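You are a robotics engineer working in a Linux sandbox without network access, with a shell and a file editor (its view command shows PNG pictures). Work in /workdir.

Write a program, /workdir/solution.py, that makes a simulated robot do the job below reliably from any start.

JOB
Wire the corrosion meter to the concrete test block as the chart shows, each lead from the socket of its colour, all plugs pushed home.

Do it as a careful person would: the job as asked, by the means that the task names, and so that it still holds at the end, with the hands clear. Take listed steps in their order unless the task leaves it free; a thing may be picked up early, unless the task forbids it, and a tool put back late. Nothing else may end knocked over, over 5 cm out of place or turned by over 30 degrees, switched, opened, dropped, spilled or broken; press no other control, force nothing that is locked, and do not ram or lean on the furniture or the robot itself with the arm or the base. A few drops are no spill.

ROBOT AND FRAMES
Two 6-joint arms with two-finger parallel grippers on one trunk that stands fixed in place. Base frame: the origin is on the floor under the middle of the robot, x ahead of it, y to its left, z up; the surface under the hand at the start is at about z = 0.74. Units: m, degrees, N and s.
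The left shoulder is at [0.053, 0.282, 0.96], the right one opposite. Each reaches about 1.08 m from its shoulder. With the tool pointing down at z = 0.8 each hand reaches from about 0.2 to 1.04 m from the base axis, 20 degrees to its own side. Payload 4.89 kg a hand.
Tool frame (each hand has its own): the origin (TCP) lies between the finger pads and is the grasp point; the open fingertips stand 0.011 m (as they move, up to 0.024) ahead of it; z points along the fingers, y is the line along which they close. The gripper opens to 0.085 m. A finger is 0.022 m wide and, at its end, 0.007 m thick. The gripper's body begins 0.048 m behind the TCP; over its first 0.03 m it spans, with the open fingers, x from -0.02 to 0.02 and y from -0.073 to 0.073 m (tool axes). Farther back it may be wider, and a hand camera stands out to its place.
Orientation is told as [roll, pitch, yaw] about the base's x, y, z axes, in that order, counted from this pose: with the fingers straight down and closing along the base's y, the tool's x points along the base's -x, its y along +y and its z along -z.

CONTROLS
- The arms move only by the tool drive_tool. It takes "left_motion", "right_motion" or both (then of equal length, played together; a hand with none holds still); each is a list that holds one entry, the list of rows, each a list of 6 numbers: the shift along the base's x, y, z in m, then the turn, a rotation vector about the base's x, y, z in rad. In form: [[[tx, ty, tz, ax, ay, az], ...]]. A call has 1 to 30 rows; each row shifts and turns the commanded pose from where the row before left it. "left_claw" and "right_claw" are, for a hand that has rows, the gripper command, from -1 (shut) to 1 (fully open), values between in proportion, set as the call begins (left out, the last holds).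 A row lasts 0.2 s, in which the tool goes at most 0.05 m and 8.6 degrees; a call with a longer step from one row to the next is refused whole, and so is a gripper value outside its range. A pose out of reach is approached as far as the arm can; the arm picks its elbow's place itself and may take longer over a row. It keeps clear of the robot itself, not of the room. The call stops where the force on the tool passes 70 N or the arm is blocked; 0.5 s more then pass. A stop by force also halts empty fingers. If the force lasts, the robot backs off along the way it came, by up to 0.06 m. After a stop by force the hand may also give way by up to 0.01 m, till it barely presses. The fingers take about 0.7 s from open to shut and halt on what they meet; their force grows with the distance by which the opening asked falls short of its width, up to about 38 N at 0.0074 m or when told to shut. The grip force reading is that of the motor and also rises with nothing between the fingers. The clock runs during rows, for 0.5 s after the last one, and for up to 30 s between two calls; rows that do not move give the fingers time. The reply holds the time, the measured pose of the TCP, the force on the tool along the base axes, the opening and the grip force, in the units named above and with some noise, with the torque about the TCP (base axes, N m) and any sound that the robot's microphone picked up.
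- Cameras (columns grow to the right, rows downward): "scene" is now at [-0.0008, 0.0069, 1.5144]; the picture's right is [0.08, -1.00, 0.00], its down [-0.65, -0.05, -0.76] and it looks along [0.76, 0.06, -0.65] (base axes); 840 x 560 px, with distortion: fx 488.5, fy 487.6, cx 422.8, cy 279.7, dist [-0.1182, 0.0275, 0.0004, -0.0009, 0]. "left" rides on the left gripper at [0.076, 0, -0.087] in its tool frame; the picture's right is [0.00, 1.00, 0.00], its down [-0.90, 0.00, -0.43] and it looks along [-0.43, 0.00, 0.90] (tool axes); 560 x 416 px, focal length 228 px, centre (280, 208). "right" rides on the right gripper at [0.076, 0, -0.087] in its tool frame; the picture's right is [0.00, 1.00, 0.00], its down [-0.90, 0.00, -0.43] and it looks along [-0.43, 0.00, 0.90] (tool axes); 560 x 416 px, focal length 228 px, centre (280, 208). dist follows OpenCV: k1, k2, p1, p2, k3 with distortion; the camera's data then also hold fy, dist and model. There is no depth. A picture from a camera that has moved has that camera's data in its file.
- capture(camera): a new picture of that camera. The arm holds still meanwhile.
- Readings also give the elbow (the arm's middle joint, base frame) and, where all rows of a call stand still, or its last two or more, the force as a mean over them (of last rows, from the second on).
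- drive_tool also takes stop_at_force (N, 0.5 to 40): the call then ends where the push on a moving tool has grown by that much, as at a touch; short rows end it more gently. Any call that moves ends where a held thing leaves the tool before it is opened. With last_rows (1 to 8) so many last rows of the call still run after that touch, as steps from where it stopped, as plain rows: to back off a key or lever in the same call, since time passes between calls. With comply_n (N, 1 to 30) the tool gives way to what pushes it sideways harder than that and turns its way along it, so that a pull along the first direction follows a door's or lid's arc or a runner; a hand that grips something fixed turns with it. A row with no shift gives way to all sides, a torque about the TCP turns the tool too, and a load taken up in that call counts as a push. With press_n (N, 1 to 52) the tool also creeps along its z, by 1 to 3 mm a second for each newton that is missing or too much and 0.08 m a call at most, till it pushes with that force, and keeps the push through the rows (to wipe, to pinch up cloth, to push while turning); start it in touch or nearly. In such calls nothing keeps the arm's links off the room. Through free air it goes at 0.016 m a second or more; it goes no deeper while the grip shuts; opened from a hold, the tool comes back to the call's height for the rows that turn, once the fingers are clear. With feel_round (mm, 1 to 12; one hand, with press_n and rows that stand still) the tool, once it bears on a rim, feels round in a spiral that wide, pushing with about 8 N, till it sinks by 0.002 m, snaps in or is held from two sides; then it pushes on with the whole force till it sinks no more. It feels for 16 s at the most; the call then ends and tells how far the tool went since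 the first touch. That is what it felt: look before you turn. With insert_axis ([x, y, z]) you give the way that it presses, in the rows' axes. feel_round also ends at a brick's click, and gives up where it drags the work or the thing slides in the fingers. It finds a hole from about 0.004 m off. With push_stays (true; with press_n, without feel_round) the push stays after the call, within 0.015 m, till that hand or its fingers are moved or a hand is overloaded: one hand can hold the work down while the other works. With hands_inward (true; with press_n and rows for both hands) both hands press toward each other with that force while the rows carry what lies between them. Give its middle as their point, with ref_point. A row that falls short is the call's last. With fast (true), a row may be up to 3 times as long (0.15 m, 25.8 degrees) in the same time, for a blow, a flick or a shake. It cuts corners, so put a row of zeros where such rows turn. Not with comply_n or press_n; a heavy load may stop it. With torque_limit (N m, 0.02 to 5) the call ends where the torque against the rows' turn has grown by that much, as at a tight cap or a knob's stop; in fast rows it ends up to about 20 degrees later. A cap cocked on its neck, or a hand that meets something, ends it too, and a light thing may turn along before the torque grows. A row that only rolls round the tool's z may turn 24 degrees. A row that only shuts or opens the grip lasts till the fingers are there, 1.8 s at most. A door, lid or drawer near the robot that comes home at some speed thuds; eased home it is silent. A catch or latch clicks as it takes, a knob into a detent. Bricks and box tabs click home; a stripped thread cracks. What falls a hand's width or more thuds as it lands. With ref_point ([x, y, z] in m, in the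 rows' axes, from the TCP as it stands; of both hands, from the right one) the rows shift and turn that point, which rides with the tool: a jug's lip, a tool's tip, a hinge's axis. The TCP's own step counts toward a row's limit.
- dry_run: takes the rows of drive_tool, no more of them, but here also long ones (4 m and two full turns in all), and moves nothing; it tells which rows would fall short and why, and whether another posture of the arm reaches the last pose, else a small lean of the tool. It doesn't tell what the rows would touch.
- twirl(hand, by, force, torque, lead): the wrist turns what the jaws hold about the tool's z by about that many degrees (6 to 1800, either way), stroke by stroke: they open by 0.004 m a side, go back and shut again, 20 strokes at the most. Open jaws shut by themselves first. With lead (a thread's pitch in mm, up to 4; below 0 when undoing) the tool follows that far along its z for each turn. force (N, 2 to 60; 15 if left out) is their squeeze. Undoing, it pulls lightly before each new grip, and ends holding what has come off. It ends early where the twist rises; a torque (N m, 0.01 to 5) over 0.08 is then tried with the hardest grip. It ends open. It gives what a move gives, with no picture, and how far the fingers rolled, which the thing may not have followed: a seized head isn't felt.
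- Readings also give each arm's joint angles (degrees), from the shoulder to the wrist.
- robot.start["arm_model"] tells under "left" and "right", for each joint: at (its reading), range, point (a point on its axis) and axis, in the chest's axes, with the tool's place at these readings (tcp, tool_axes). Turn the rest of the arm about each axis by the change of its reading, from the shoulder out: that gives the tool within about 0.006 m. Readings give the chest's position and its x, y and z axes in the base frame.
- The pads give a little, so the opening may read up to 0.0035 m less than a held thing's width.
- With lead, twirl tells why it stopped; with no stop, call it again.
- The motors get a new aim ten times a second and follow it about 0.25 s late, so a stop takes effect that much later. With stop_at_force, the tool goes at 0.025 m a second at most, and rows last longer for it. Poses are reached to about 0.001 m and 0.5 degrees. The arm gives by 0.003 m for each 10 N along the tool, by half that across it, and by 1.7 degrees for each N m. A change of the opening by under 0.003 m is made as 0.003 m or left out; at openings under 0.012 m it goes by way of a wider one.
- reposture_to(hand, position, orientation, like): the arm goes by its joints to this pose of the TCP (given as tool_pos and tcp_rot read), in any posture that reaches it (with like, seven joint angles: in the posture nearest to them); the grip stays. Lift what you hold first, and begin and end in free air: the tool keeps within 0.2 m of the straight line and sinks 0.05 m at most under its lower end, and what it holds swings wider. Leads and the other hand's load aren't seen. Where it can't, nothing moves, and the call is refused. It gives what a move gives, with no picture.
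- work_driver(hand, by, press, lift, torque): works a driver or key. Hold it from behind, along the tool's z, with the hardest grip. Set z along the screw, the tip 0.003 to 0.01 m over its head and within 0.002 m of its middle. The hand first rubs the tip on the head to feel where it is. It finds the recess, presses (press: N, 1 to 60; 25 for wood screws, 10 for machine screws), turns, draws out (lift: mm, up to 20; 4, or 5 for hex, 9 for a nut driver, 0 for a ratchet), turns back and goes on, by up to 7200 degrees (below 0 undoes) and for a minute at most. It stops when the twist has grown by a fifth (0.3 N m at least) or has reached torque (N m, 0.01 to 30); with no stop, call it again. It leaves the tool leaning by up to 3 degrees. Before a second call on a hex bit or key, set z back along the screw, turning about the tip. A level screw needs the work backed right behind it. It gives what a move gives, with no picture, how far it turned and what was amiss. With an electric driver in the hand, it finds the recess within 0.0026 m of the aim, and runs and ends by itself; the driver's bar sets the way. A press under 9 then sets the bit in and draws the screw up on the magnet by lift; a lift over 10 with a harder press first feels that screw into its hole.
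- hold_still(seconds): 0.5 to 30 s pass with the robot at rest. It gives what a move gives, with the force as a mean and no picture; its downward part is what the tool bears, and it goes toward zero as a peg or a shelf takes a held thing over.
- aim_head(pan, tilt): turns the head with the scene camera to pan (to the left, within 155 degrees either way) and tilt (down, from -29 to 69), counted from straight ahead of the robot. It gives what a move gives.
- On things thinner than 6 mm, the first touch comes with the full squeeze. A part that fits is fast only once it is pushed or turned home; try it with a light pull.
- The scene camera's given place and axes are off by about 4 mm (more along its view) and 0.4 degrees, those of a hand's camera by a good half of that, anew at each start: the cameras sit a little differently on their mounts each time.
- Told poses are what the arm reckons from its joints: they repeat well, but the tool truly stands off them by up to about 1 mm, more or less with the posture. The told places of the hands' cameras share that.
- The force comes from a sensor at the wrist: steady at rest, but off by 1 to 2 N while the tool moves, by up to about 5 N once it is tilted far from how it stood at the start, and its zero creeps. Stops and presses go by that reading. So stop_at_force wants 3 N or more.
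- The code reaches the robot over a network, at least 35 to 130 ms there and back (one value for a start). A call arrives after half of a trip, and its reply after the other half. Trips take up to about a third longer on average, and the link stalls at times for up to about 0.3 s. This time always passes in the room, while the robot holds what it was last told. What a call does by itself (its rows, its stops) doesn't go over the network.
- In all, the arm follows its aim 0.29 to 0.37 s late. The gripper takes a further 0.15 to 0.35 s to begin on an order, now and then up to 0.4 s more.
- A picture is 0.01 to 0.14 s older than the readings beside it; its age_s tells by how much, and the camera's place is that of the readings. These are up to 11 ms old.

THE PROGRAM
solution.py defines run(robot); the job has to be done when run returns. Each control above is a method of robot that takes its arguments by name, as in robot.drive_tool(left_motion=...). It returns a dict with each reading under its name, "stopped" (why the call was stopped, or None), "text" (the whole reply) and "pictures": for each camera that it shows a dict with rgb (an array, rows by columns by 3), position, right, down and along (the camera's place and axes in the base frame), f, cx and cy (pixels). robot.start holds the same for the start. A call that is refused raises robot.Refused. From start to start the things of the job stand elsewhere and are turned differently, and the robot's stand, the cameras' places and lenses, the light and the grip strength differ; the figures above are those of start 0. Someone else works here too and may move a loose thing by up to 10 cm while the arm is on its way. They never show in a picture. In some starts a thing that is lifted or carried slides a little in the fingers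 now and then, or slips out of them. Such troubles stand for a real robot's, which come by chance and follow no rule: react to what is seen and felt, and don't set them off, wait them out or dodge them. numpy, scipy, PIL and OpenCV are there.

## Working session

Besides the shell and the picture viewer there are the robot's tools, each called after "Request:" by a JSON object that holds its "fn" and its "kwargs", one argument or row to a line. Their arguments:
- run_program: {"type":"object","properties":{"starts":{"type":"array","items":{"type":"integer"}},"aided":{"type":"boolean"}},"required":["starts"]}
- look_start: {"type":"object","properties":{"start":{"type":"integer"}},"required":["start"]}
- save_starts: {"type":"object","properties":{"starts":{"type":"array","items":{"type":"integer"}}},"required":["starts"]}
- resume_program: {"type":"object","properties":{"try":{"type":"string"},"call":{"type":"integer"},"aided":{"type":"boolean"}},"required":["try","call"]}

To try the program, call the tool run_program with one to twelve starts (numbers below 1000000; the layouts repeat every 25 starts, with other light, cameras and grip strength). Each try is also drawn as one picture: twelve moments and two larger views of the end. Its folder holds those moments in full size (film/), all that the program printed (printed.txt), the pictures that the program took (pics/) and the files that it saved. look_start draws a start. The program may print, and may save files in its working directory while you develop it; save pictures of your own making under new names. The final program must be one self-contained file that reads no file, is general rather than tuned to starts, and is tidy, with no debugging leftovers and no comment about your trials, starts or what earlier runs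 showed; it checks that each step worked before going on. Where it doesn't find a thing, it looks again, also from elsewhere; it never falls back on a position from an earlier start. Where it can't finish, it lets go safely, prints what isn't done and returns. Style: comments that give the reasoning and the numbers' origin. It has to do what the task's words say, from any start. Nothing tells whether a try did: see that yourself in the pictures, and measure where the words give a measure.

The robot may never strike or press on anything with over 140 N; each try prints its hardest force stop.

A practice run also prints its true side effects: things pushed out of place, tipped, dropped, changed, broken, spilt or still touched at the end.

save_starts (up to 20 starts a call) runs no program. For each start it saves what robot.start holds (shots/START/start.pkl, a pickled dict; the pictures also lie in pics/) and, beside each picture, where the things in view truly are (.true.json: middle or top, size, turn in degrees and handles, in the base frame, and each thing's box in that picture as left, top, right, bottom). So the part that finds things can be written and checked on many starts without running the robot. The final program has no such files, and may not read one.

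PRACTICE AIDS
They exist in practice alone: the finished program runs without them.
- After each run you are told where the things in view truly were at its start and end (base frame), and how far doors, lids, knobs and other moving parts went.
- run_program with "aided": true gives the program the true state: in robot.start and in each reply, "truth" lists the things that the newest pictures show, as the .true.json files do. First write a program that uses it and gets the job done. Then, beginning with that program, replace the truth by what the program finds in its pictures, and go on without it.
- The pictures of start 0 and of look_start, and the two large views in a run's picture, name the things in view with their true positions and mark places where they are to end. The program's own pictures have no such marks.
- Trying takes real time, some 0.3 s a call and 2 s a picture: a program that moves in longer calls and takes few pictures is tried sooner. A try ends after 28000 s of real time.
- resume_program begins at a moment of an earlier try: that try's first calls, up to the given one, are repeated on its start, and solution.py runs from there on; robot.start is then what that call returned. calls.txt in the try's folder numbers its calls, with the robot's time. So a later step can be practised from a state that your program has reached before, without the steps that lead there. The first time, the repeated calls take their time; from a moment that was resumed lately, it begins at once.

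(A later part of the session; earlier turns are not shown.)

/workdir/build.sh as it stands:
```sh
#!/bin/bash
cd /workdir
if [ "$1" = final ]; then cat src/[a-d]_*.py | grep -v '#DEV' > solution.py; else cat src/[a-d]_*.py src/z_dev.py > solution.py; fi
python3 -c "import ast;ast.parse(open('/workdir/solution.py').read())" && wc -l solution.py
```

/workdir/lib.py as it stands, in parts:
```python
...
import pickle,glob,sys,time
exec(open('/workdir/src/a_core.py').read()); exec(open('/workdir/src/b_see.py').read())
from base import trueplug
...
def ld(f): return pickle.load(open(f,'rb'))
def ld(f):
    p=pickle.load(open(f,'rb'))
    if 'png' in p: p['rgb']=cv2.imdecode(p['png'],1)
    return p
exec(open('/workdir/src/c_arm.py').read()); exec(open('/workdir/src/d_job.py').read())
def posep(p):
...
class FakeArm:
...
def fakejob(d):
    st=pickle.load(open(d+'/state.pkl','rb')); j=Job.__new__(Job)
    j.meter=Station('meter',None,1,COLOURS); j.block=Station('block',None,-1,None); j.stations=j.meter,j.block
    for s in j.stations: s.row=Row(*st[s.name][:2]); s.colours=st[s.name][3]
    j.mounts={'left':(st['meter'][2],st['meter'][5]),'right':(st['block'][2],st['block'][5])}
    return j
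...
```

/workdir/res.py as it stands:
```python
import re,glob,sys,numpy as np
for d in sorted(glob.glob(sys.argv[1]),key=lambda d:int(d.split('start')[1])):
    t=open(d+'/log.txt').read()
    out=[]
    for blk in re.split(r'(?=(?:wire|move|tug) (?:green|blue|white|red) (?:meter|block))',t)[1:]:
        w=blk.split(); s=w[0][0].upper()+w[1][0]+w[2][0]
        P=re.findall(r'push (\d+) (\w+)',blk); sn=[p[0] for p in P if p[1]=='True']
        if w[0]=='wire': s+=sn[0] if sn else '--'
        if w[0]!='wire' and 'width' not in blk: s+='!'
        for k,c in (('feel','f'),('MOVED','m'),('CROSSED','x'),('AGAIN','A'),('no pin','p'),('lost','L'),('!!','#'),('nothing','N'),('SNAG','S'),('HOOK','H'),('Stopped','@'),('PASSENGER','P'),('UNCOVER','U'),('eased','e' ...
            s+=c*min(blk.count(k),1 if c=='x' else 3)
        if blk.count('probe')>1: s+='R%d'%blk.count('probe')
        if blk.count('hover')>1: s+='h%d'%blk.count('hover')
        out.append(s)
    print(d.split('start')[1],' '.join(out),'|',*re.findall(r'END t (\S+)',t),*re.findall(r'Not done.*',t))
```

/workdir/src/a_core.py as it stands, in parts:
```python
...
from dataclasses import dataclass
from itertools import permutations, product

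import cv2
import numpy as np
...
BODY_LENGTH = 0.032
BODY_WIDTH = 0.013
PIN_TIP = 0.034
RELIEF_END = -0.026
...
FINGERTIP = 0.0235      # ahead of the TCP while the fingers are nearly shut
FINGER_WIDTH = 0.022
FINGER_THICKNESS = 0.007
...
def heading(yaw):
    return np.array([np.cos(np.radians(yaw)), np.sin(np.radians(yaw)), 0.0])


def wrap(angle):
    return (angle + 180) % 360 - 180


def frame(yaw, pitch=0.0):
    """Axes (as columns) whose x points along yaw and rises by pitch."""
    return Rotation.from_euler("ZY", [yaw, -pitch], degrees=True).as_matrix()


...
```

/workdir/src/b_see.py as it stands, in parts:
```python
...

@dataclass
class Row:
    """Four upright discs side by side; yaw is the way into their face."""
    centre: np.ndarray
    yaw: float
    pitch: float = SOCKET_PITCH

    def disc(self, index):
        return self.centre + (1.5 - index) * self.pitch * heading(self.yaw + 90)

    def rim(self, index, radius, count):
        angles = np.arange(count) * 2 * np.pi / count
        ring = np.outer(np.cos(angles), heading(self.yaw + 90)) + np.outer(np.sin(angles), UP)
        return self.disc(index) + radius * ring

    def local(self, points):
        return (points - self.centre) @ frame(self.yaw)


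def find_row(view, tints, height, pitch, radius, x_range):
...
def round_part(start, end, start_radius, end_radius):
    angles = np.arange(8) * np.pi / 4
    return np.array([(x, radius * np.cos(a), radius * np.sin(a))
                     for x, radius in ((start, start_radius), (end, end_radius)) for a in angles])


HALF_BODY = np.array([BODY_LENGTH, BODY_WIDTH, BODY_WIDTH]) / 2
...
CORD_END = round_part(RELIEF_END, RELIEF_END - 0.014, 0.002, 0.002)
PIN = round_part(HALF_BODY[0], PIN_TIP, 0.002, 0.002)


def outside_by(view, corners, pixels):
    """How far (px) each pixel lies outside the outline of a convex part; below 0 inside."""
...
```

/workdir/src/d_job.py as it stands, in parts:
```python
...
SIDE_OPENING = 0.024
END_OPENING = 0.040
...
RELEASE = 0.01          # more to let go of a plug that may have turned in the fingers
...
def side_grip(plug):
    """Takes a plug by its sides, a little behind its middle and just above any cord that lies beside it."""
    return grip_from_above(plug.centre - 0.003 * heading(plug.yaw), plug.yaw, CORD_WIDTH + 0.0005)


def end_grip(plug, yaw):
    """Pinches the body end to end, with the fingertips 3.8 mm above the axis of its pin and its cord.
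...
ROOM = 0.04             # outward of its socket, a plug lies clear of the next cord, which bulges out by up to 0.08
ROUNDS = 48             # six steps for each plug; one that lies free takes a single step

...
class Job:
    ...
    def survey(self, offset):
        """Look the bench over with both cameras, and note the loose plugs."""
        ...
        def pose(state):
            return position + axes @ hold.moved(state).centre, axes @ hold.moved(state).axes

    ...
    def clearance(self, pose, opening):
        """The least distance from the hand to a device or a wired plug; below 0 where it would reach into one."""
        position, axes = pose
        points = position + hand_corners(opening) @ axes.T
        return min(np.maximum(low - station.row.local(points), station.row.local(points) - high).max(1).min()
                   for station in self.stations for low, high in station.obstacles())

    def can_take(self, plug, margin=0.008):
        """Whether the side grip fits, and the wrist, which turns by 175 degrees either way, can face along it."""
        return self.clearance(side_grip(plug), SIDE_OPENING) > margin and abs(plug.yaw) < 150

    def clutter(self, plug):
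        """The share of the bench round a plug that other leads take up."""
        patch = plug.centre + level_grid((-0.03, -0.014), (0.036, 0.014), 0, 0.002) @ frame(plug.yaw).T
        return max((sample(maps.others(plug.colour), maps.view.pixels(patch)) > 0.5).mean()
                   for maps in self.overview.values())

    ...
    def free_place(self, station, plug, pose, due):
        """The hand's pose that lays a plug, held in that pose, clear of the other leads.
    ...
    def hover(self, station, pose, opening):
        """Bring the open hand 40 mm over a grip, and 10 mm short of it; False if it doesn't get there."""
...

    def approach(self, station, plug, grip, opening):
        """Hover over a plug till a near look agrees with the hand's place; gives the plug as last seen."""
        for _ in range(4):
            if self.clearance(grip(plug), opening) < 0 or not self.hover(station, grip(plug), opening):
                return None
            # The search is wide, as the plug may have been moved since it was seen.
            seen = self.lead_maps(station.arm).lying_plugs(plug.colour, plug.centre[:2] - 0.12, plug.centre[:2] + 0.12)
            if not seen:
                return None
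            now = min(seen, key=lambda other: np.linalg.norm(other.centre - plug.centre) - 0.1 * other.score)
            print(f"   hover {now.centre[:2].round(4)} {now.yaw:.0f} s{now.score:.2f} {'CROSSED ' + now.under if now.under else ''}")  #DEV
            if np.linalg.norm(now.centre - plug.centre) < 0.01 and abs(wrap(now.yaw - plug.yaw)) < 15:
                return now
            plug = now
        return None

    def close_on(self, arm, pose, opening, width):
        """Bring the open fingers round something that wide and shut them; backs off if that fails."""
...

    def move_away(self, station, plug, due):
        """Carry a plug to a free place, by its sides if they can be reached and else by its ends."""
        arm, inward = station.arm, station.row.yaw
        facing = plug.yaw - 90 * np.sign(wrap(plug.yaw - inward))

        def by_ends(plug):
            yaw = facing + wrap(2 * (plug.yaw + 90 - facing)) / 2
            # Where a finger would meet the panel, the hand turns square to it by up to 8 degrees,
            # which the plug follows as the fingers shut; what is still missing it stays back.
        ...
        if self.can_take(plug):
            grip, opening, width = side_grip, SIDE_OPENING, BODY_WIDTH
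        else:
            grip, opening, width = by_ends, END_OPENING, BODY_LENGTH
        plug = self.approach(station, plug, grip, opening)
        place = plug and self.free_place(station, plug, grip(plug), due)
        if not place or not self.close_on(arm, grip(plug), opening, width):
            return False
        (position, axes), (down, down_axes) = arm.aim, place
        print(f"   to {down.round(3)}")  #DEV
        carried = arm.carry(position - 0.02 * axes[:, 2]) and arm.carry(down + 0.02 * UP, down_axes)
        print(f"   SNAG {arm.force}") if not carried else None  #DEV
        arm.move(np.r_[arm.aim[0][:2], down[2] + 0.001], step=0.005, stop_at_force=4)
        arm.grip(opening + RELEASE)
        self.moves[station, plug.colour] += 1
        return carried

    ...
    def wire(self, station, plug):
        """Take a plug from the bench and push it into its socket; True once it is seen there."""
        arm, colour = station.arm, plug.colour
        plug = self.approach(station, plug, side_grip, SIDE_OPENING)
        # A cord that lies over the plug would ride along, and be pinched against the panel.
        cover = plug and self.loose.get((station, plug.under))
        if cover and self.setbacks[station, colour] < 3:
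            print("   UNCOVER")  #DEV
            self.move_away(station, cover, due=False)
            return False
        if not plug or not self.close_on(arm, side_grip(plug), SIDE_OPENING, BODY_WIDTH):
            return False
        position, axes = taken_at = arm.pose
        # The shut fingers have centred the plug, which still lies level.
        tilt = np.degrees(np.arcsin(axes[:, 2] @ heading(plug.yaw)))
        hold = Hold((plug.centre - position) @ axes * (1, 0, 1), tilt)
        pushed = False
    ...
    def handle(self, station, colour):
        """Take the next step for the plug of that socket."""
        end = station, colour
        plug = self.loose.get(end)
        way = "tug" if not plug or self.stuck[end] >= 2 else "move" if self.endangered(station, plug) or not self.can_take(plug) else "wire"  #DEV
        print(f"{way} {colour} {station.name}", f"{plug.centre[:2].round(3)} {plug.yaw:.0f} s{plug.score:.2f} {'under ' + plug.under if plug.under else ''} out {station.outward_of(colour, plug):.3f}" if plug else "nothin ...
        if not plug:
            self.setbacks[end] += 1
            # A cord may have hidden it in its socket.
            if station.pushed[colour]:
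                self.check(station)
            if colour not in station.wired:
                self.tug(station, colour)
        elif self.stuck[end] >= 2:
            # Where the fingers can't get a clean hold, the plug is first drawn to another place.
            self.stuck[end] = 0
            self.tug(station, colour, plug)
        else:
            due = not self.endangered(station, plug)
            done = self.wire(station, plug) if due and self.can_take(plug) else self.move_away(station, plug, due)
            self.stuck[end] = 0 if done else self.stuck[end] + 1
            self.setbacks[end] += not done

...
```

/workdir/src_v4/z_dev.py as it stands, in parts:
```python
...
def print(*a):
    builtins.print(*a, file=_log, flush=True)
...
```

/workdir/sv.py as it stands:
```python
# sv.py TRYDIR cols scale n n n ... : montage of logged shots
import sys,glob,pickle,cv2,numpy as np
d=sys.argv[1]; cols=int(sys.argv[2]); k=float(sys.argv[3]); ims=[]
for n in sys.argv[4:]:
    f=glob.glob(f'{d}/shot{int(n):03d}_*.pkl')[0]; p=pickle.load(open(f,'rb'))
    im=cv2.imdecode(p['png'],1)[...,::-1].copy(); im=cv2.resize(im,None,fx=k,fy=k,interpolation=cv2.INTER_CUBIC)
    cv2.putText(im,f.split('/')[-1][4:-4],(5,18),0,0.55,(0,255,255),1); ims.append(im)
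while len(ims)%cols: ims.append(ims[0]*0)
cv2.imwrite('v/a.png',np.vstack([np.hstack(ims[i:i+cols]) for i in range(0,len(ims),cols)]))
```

```bash
cd /workdir && python3 sv.py runs/019_start11022 3 0.9 14 17 20 44 45 60 68 89 101 >/dev/null; sed -n '/wire red meter/,/wire red block/p' runs/019_start11005/log.txt | head -20 | cut -c1-150; grep -v "gap \|push \|eased" runs/019_start11010/log.txt | sed -n 4,32p | cut -c1-150
```

```text
[25][26]wire red meter [0.701 0.184] 90 s1.00  out 0.175 of 7
[27]   hover [0.7016 0.1849] 90 s0.91 
   short 0.0088
[28][29]wire red block [ 0.706 -0.391] -87 s1.00  out 0.181 of 7
[52][53]wire red meter [0.701 0.184] 97 s1.00  out 0.174 of 4
[54]   hover [0.7014 0.1839] 98 s0.93 
   short -0.0007 width 0.0128
[55]   hold [ 0.2 -0.3  0.1 -1.5] [-0.1 -0.3 -0.   0.2] s0.91 
[56]   probe True [ 5.8 -0.2 -1.1] [-4.5 -0.9 -1.3]
   push 20 True [18.1 -0.2 -0.4] [-1.4 -0.8 -0.4]
   push 34 True [19.7 -0.6  0.3] [-1.4  0.4  1.4]
[57]   gap red [-0.1  0. ] s0.78
[58][59]wire white meter [0.627 0.263] 76 s0.97  out 0.204 of 3
[60]   hover [0.628  0.2628] 75 s0.95 
   short 0.0010 width 0.0128
[61]   hold [ 2.7 -0.1 -2.3  2.4] [ 0.2 -0.1  0.1 -0.6] s0.54 
[62]   probe True [ 6.4 -0.2 -0. ] [-4.4  0.5 -0.8]
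   push 20 True [18.9 -0.2 -0.4] [-0.8 -0.5 -1.8]
   push 34 True [19.4 -0.2 -0.2] [-32.6   3.7   4.4]
   eased [-10.4   0.6  -1. ]
[13][14]move green meter [0.794 0.048] 67 s0.96  out -0.012 of 8
[15]   hover [0.7931 0.0475] 69 s0.98 
   short 0.0001 width 0.0319
   to [0.783 0.117 0.768]
[16][17]move blue block [ 0.748 -0.349] -82 s1.00  out -0.061 of 8
[18]   hover [ 0.7475 -0.3494] -82 s0.98 
   short 0.0110
[19][20]move blue block [ 0.748 -0.349] -82 s1.00  out -0.062 of 8
[21]   hover [ 0.7473 -0.3498] -83 s0.97 
   short 0.0113
[22][23]tug blue block [ 0.748 -0.349] -82 s1.00  out -0.062 of 8
   spot [ 0.743 -0.079  0.742] 123 end [ 0.748 -0.349  0.746] of 220
[24]   short 0.0003 width 0.0029
[25][26]move blue block [ 0.754 -0.197] -81 s1.00  out -0.213 of 8
[27]   hover [ 0.7541 -0.1988] -81 s0.99 
   short -0.0003 width 0.0319
   to [ 0.742 -0.469  0.768]
[28][29]move green meter [0.792 0.089] 71 s0.97  out 0.029 of 8
[30]   hover [0.7924 0.0888] 72 s0.97 
   short 0.0001 width 0.0319
   to [0.773 0.157 0.768]
[31][32]move blue block [ 0.757 -0.422] -84 s1.00  out 0.012 of 8
[33]   hover [ 0.7563 -0.4229] -84 s1.00 
   short 0.0010 width 0.0319
   to [ 0.752 -0.469  0.768]
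[34][35]wire white block [ 0.619 -0.509] -89 s0.99  out 0.249 of 8
[36]   hover [ 0.6184 -0.5099] -88 s1.00 
   short 0.0001 width 0.0128
[37]   hold [ 1.8 -0.4 -1.9  2.8] [ 0.  -0.4 -0.  -0.9] s0.71 
```

View /workdir/v/a.png

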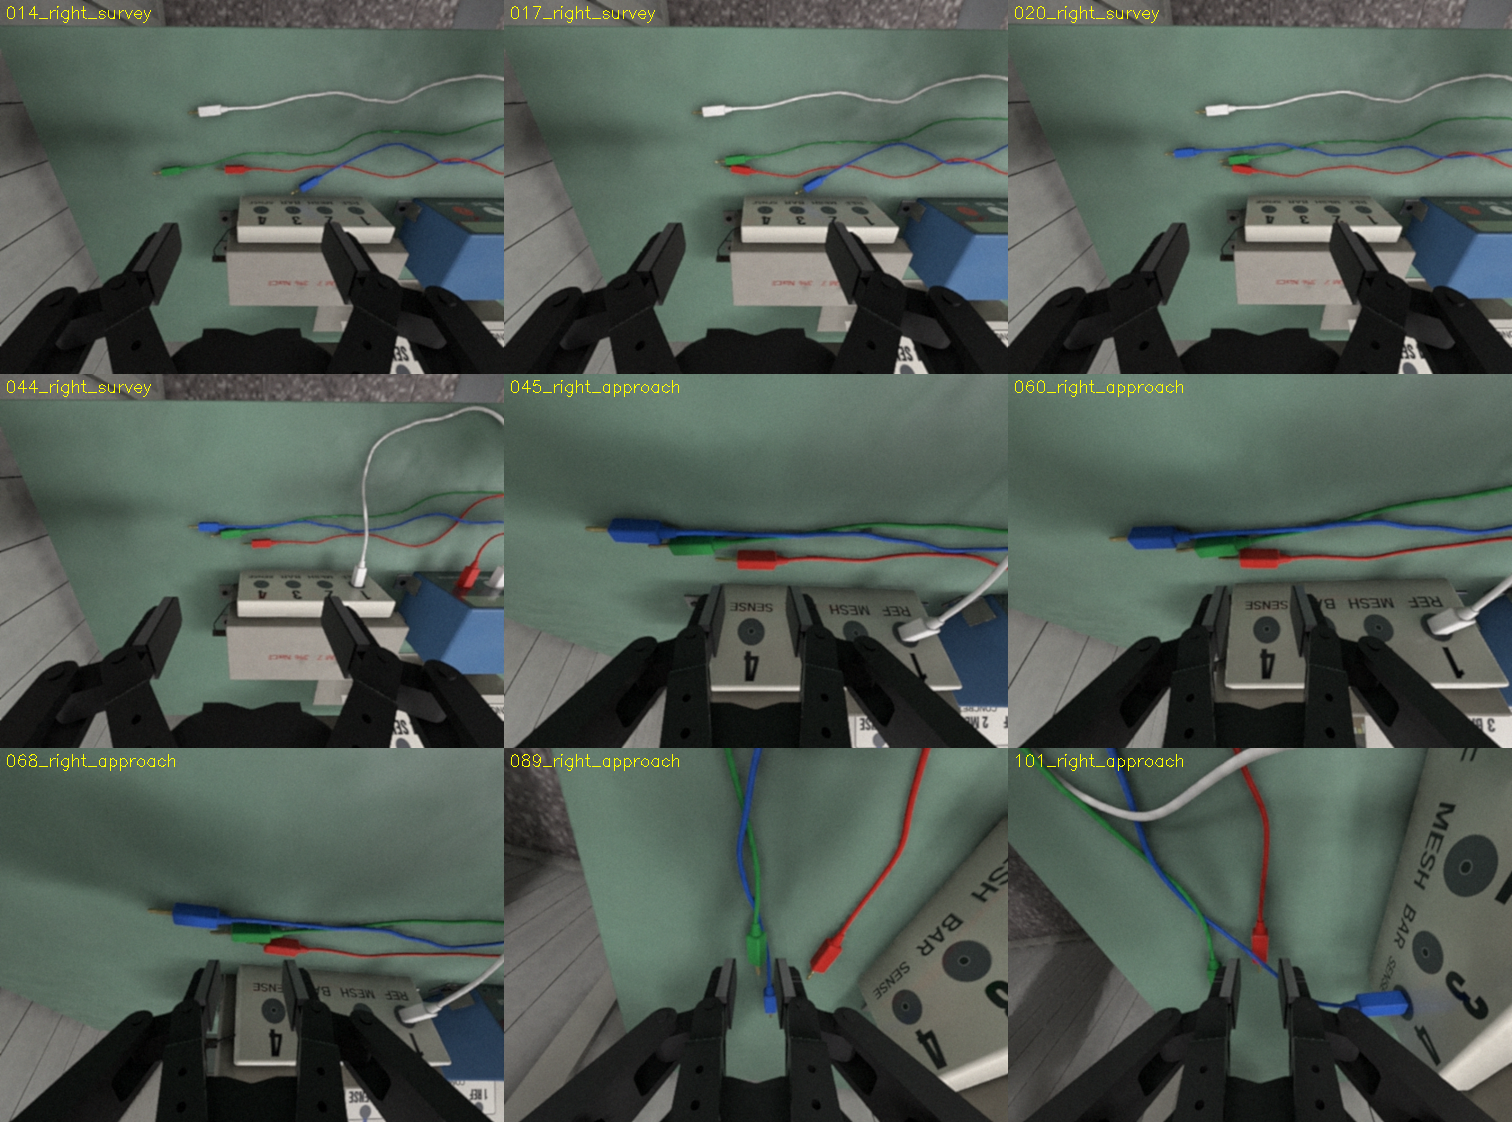

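```bash
cd /workdir && rm -rf src_v5 && cp -r src src_v5 && python3 - <<'EOF'
def sub(path, old, new):
    t=open(path).read()
    assert t.count(old)==1,(path,t.count(old),old)
    open(path,'w').write(t.replace(old,new))
A='src/a_core.py'; B='src/b_see.py'; C='src/c_arm.py'; D='src/d_job.py'
sub(D,'''@dataclass
class Hold:''','''@dataclass
class Grip:
    """A way to take a plug: what gives the tool's pose for it, the opening before and the width once shut."""
    pose: Callable
    opening: float
    width: float

    def meets(self, plug, other):
        """Whether the open fingers, on their way down round a plug, would touch another one."""
        position, axes = self.pose(plug)
        x, y, z = ((other.centre + PLUG_TOP @ frame(other.yaw).T - position) @ axes).T
        return ((abs(x) < FINGER_WIDTH / 2) & (abs(y) < self.opening / 2 + FINGER_THICKNESS) & (z < FINGERTIP)).any()


BY_SIDES = Grip(side_grip, SIDE_OPENING, BODY_WIDTH)


@dataclass
class Hold:''')
sub(A,'''from itertools import permutations, product
''','''from itertools import permutations, product
from typing import Callable
''')
sub(B,'''PIN = round_part(HALF_BODY[0], PIN_TIP, 0.002, 0.002)
''','''PIN = round_part(HALF_BODY[0], PIN_TIP, 0.002, 0.002)
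PLUG_TOP = np.vstack([np.linspace((-1, side, 1), (1, side, 1), 9) * HALF_BODY for side in (-1, 0, 1)]
                     + [np.linspace((RELIEF_END, 0, 0.003), (PIN_TIP, 0, 0.002), 16)])
''')
sub(D,'''    def clutter(self, plug):''','''    def grips(self, station, plug):
        """The ways to take a plug that the devices leave room for: by its sides if possible, and by its ends."""
        inward = station.row.yaw
        facing = plug.yaw - 90 * np.sign(wrap(plug.yaw - inward))

        def by_ends(seen):
            yaw = facing + wrap(2 * (seen.yaw + 90 - facing)) / 2
            # Where a finger would meet the panel, the hand turns square to it by up to 8 degrees,
            # which the plug follows as the fingers shut; what is still missing it stays back.
            for most in (0, 4, 8):
                position, axes = end_grip(seen, yaw - np.clip(wrap(yaw - inward), -most, most))
                missing = 0.002 - self.clearance((position, axes), END_OPENING)
                if missing < 0:
                    break
            return position - np.clip(missing, 0, 0.004) * heading(inward), axes

        return [BY_SIDES] * self.can_take(plug) + [Grip(by_ends, END_OPENING, BODY_LENGTH)]

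    def in_the_way(self, station, plug, grip):
        """The loose plugs on that side that a finger would come down on."""
        return [other for (there, colour), other in self.loose.items()
                if there is station and colour != plug.colour and grip.meets(plug, other)]

    def clutter(self, plug):''')
sub(D,'''        return self.clearance(side_grip(plug), SIDE_OPENING) > margin and abs(plug.yaw) < 150''','''        return bool(self.clearance(side_grip(plug), SIDE_OPENING) > margin and abs(plug.yaw) < 150)''')
sub(D,'''    def approach(self, station, plug, grip, opening):''','''    def approach(self, station, plug, grip):''')
sub(D,'''            if self.clearance(grip(plug), opening) < 0 or not self.hover(station, grip(plug), opening):
''','''            pose = grip.pose(plug)
            if self.clearance(pose, grip.opening) < 0 or not self.hover(station, pose, grip.opening):
''')
t=open(D).read()
a=t.index('    def move_away('); b=t.index('        (position, axes), (down, down_axes) = arm.aim, place')
t=t[:a]+'''    def move_away(self, station, plug, due, waiting=()):
        """Carry a plug to a free place, or first the one that is in the fingers' way; waiting are those it blocks."""
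        arm = station.arm
        grip = min(self.grips(station, plug), key=lambda way: bool(self.in_the_way(station, plug, way)))
        for other in self.in_the_way(station, plug, grip):
            if other.colour not in waiting and self.moves[station, other.colour] < MOST_MOVES:
                print(f"   BLOCKER {other.colour}")  #DEV
                return self.move_away(station, other, False, (*waiting, plug.colour))
        plug = self.approach(station, plug, grip)
        place = plug and self.free_place(station, plug, grip.pose(plug), due)
        if not place or not self.close_on(arm, grip.pose(plug), grip.opening, grip.width):
            return False
'''+t[b:]
open(D,'w').write(t)
sub(D,'''        arm.grip(opening + RELEASE)''','''        arm.grip(grip.opening + RELEASE)''')
sub(D,'''self.approach(station, plug, side_grip, SIDE_OPENING)''','''self.approach(station, plug, BY_SIDES)''')
sub(D,'''        if cover and self.setbacks[station, colour] < 3:''','''        if cover and self.moves[station, cover.colour] < MOST_MOVES and self.setbacks[station, colour] < 3:''')
sub(D,'''            self.move_away(station, cover, due=False)''','''            self.move_away(station, cover, False, (colour,))''')
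sub(D,'''ROUNDS = 48 ''','''MOST_MOVES = 3          # of one plug to make room, so that two plugs aren't shuffled about for ever
ROUNDS = 48 ''')
sub(D,'''            done = self.wire(station, plug) if due and self.can_take(plug) else self.move_away(station, plug, due)
''','''            crowded = self.in_the_way(station, plug, BY_SIDES) and self.moves[end] < MOST_MOVES
            if due and self.can_take(plug) and not crowded:
                done = self.wire(station, plug)
            else:
                done = self.move_away(station, plug, due)
''')
sub(D,'''or not self.can_take(plug) else "wire"  #DEV''','''or not self.can_take(plug) or self.in_the_way(station, plug, BY_SIDES) and self.moves[end] < MOST_MOVES else "wire"  #DEV''')
sub('res.py',"('eased','e')","('BLOCKER','B')")
EOF
cat > t36.py <<'EOF'
from lib import *
import re
# footprint prediction against what the fingers met
for d in sys.argv[1:]:
    t=open(d+'/log.txt').read()
    j=fakejob(d); j.setbacks=Counter(); j.stuck=Counter(); j.moves=Counter(); j.overview={}
    for m in re.finditer(r'\[(\d+)\]\[(\d+)\](wire|move) (\w+) (meter|block)[^\n]*\n((?:(?!\[\d+\]\[\d+\])[^\n]*\n)*)',t):
        for s,n in zip(j.stations,m.group(1,2)):
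            p=ld(glob.glob(f'{d}/shot{int(n):03d}_*')[0]); s.arm=FakeArm(p,j.mounts[p['side']]); s.rest=lambda *a:None
        j.survey((0,0,0)); s=j.meter if m[5]=='meter' else j.block; pl=j.loose.get((s,m[4]))
        sh=re.search(r'short (\S+)( width \S+)?',m[6])
        if pl and sh:
            pred=[[o.colour for o in j.in_the_way(s,pl,g)] for g in j.grips(s,pl)]
            bad=not sh[2] or min(abs(float(sh[2][7:])-w) for w in (.013,.032))>.0018
            if pred[0] or bad: print(d[-5:],m[1],m[3],m[4],m[5],pred,sh[0],'BAD' if bad else 'ok',flush=True)
        if 'push' in m[6]: s.wired[m[4]]=0
EOF
./build.sh && (python3 t36.py runs/019_start1102[023] runs/019_start1101[0238] > /tmp/a.txt & python3 t36.py runs/019_start11005 runs/019_start1101[5679] runs/018_start1100[34] runs/017_start10002 > /tmp/b.txt; wait; cat /tmp/a.txt /tmp/b.txt)
```

```text
1352 solution.py
11022 43 move red block [[]] short 0.0031 BAD
11022 58 move red block [['green']] short 0.0120 BAD
11022 63 move red block [['green']] short 0.0125 BAD
11022 66 move green block [['blue']] short 0.0116 BAD
11022 69 move red block [['green']] short 0.0114 BAD
11022 72 move green block [['blue']] short 0.0119 BAD
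11022 77 move red block [['green']] short 0.0109 BAD
11022 87 wire green block [[], []] short -0.0001 width 0.0179 BAD
11010 16 move blue block [['red']] short 0.0110 BAD
11010 19 move blue block [['red']] short 0.0113 BAD
11005 25 wire red meter [['blue'], []] short 0.0088 BAD
11017 28 wire red meter [['blue'], []] short 0.0010 width 0.0127 ok
```

```bash
cd /workdir && python3 - <<'EOF'
def sub(path, old, new):
    t=open(path).read()
    assert t.count(old)==1,(path,t.count(old),old)
    open(path,'w').write(t.replace(old,new))
D='src/d_job.py'
sub(D,'''        arm = station.arm
        grip = min(self.grips(station, plug), key=lambda way: bool(self.in_the_way(station, plug, way)))
''','''        arm, grips = station.arm, self.grips(station, plug)
        if self.stuck[station, plug.colour]:
            grips.reverse()   # the grip by the ends stays above any cord that lies beside the plug
        grip = min(grips, key=lambda way: bool(self.in_the_way(station, plug, way)))
''')
sub(D,'''            self.move_away(station, cover, False, (colour,))
            return False
''','''            return self.move_away(station, cover, False, (colour,))
''')
sub(D,'''        """Take a plug from the bench and push it into its socket; True once it is seen there."""''','''        """Take a plug from the bench and push it into its socket, or first uncover it; False on a setback."""''')
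sub(D,'''            crowded = self.in_the_way(station, plug, BY_SIDES) and self.moves[end] < MOST_MOVES
            if due and self.can_take(plug) and not crowded:
''','''            awkward = self.stuck[end] or self.in_the_way(station, plug, BY_SIDES)
            if due and self.can_take(plug) and (not awkward or self.moves[end] >= MOST_MOVES):
''')
sub(D,'''or self.in_the_way(station, plug, BY_SIDES) and self.moves[end] < MOST_MOVES else "wire"  #DEV''','''or (self.stuck[end] or self.in_the_way(station, plug, BY_SIDES)) and self.moves[end] < MOST_MOVES else "wire"  #DEV''')
EOF
./build.sh; sed -n '/def move_away/,/def take_cord/p;/def handle/,/def do/p' src/d_job.py | grep -v '#DEV'
```

```text
1353 solution.py
    def move_away(self, station, plug, due, waiting=()):
        """Carry a plug to a free place, or first the one that is in the fingers' way; waiting are those it blocks."""
        arm, grips = station.arm, self.grips(station, plug)
        if self.stuck[station, plug.colour]:
            grips.reverse()   # the grip by the ends stays above any cord that lies beside the plug
        grip = min(grips, key=lambda way: bool(self.in_the_way(station, plug, way)))
        for other in self.in_the_way(station, plug, grip):
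            if other.colour not in waiting and self.moves[station, other.colour] < MOST_MOVES:
                return self.move_away(station, other, False, (*waiting, plug.colour))
        plug = self.approach(station, plug, grip)
        place = plug and self.free_place(station, plug, grip.pose(plug), due)
        if not place or not self.close_on(arm, grip.pose(plug), grip.opening, grip.width):
            return False
        (position, axes), (down, down_axes) = arm.aim, place
        carried = arm.carry(position - 0.02 * axes[:, 2]) and arm.carry(down + 0.02 * UP, down_axes)
        arm.move(np.r_[arm.aim[0][:2], down[2] + 0.001], step=0.005, stop_at_force=4)
        arm.grip(grip.opening + RELEASE)
        self.moves[station, plug.colour] += 1
        return carried

    def take_cord(self, colour, end):
    def handle(self, station, colour):
        """Take the next step for the plug of that socket."""
        end = station, colour
        plug = self.loose.get(end)
        if not plug:
            self.setbacks[end] += 1
            # A cord may have hidden it in its socket.
            if station.pushed[colour]:
                self.check(station)
            if colour not in station.wired:
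                self.tug(station, colour)
        elif self.stuck[end] >= 2:
            # Where the fingers can't get a clean hold, the plug is first drawn to another place.
            self.stuck[end] = 0
            self.tug(station, colour, plug)
        else:
            due = not self.endangered(station, plug)
            awkward = self.stuck[end] or self.in_the_way(station, plug, BY_SIDES)
            if due and self.can_take(plug) and (not awkward or self.moves[end] >= MOST_MOVES):
                done = self.wire(station, plug)
            else:
                done = self.move_away(station, plug, due)
            self.stuck[end] = 0 if done else self.stuck[end] + 1
            self.setbacks[end] += not done

    def do(self):
```

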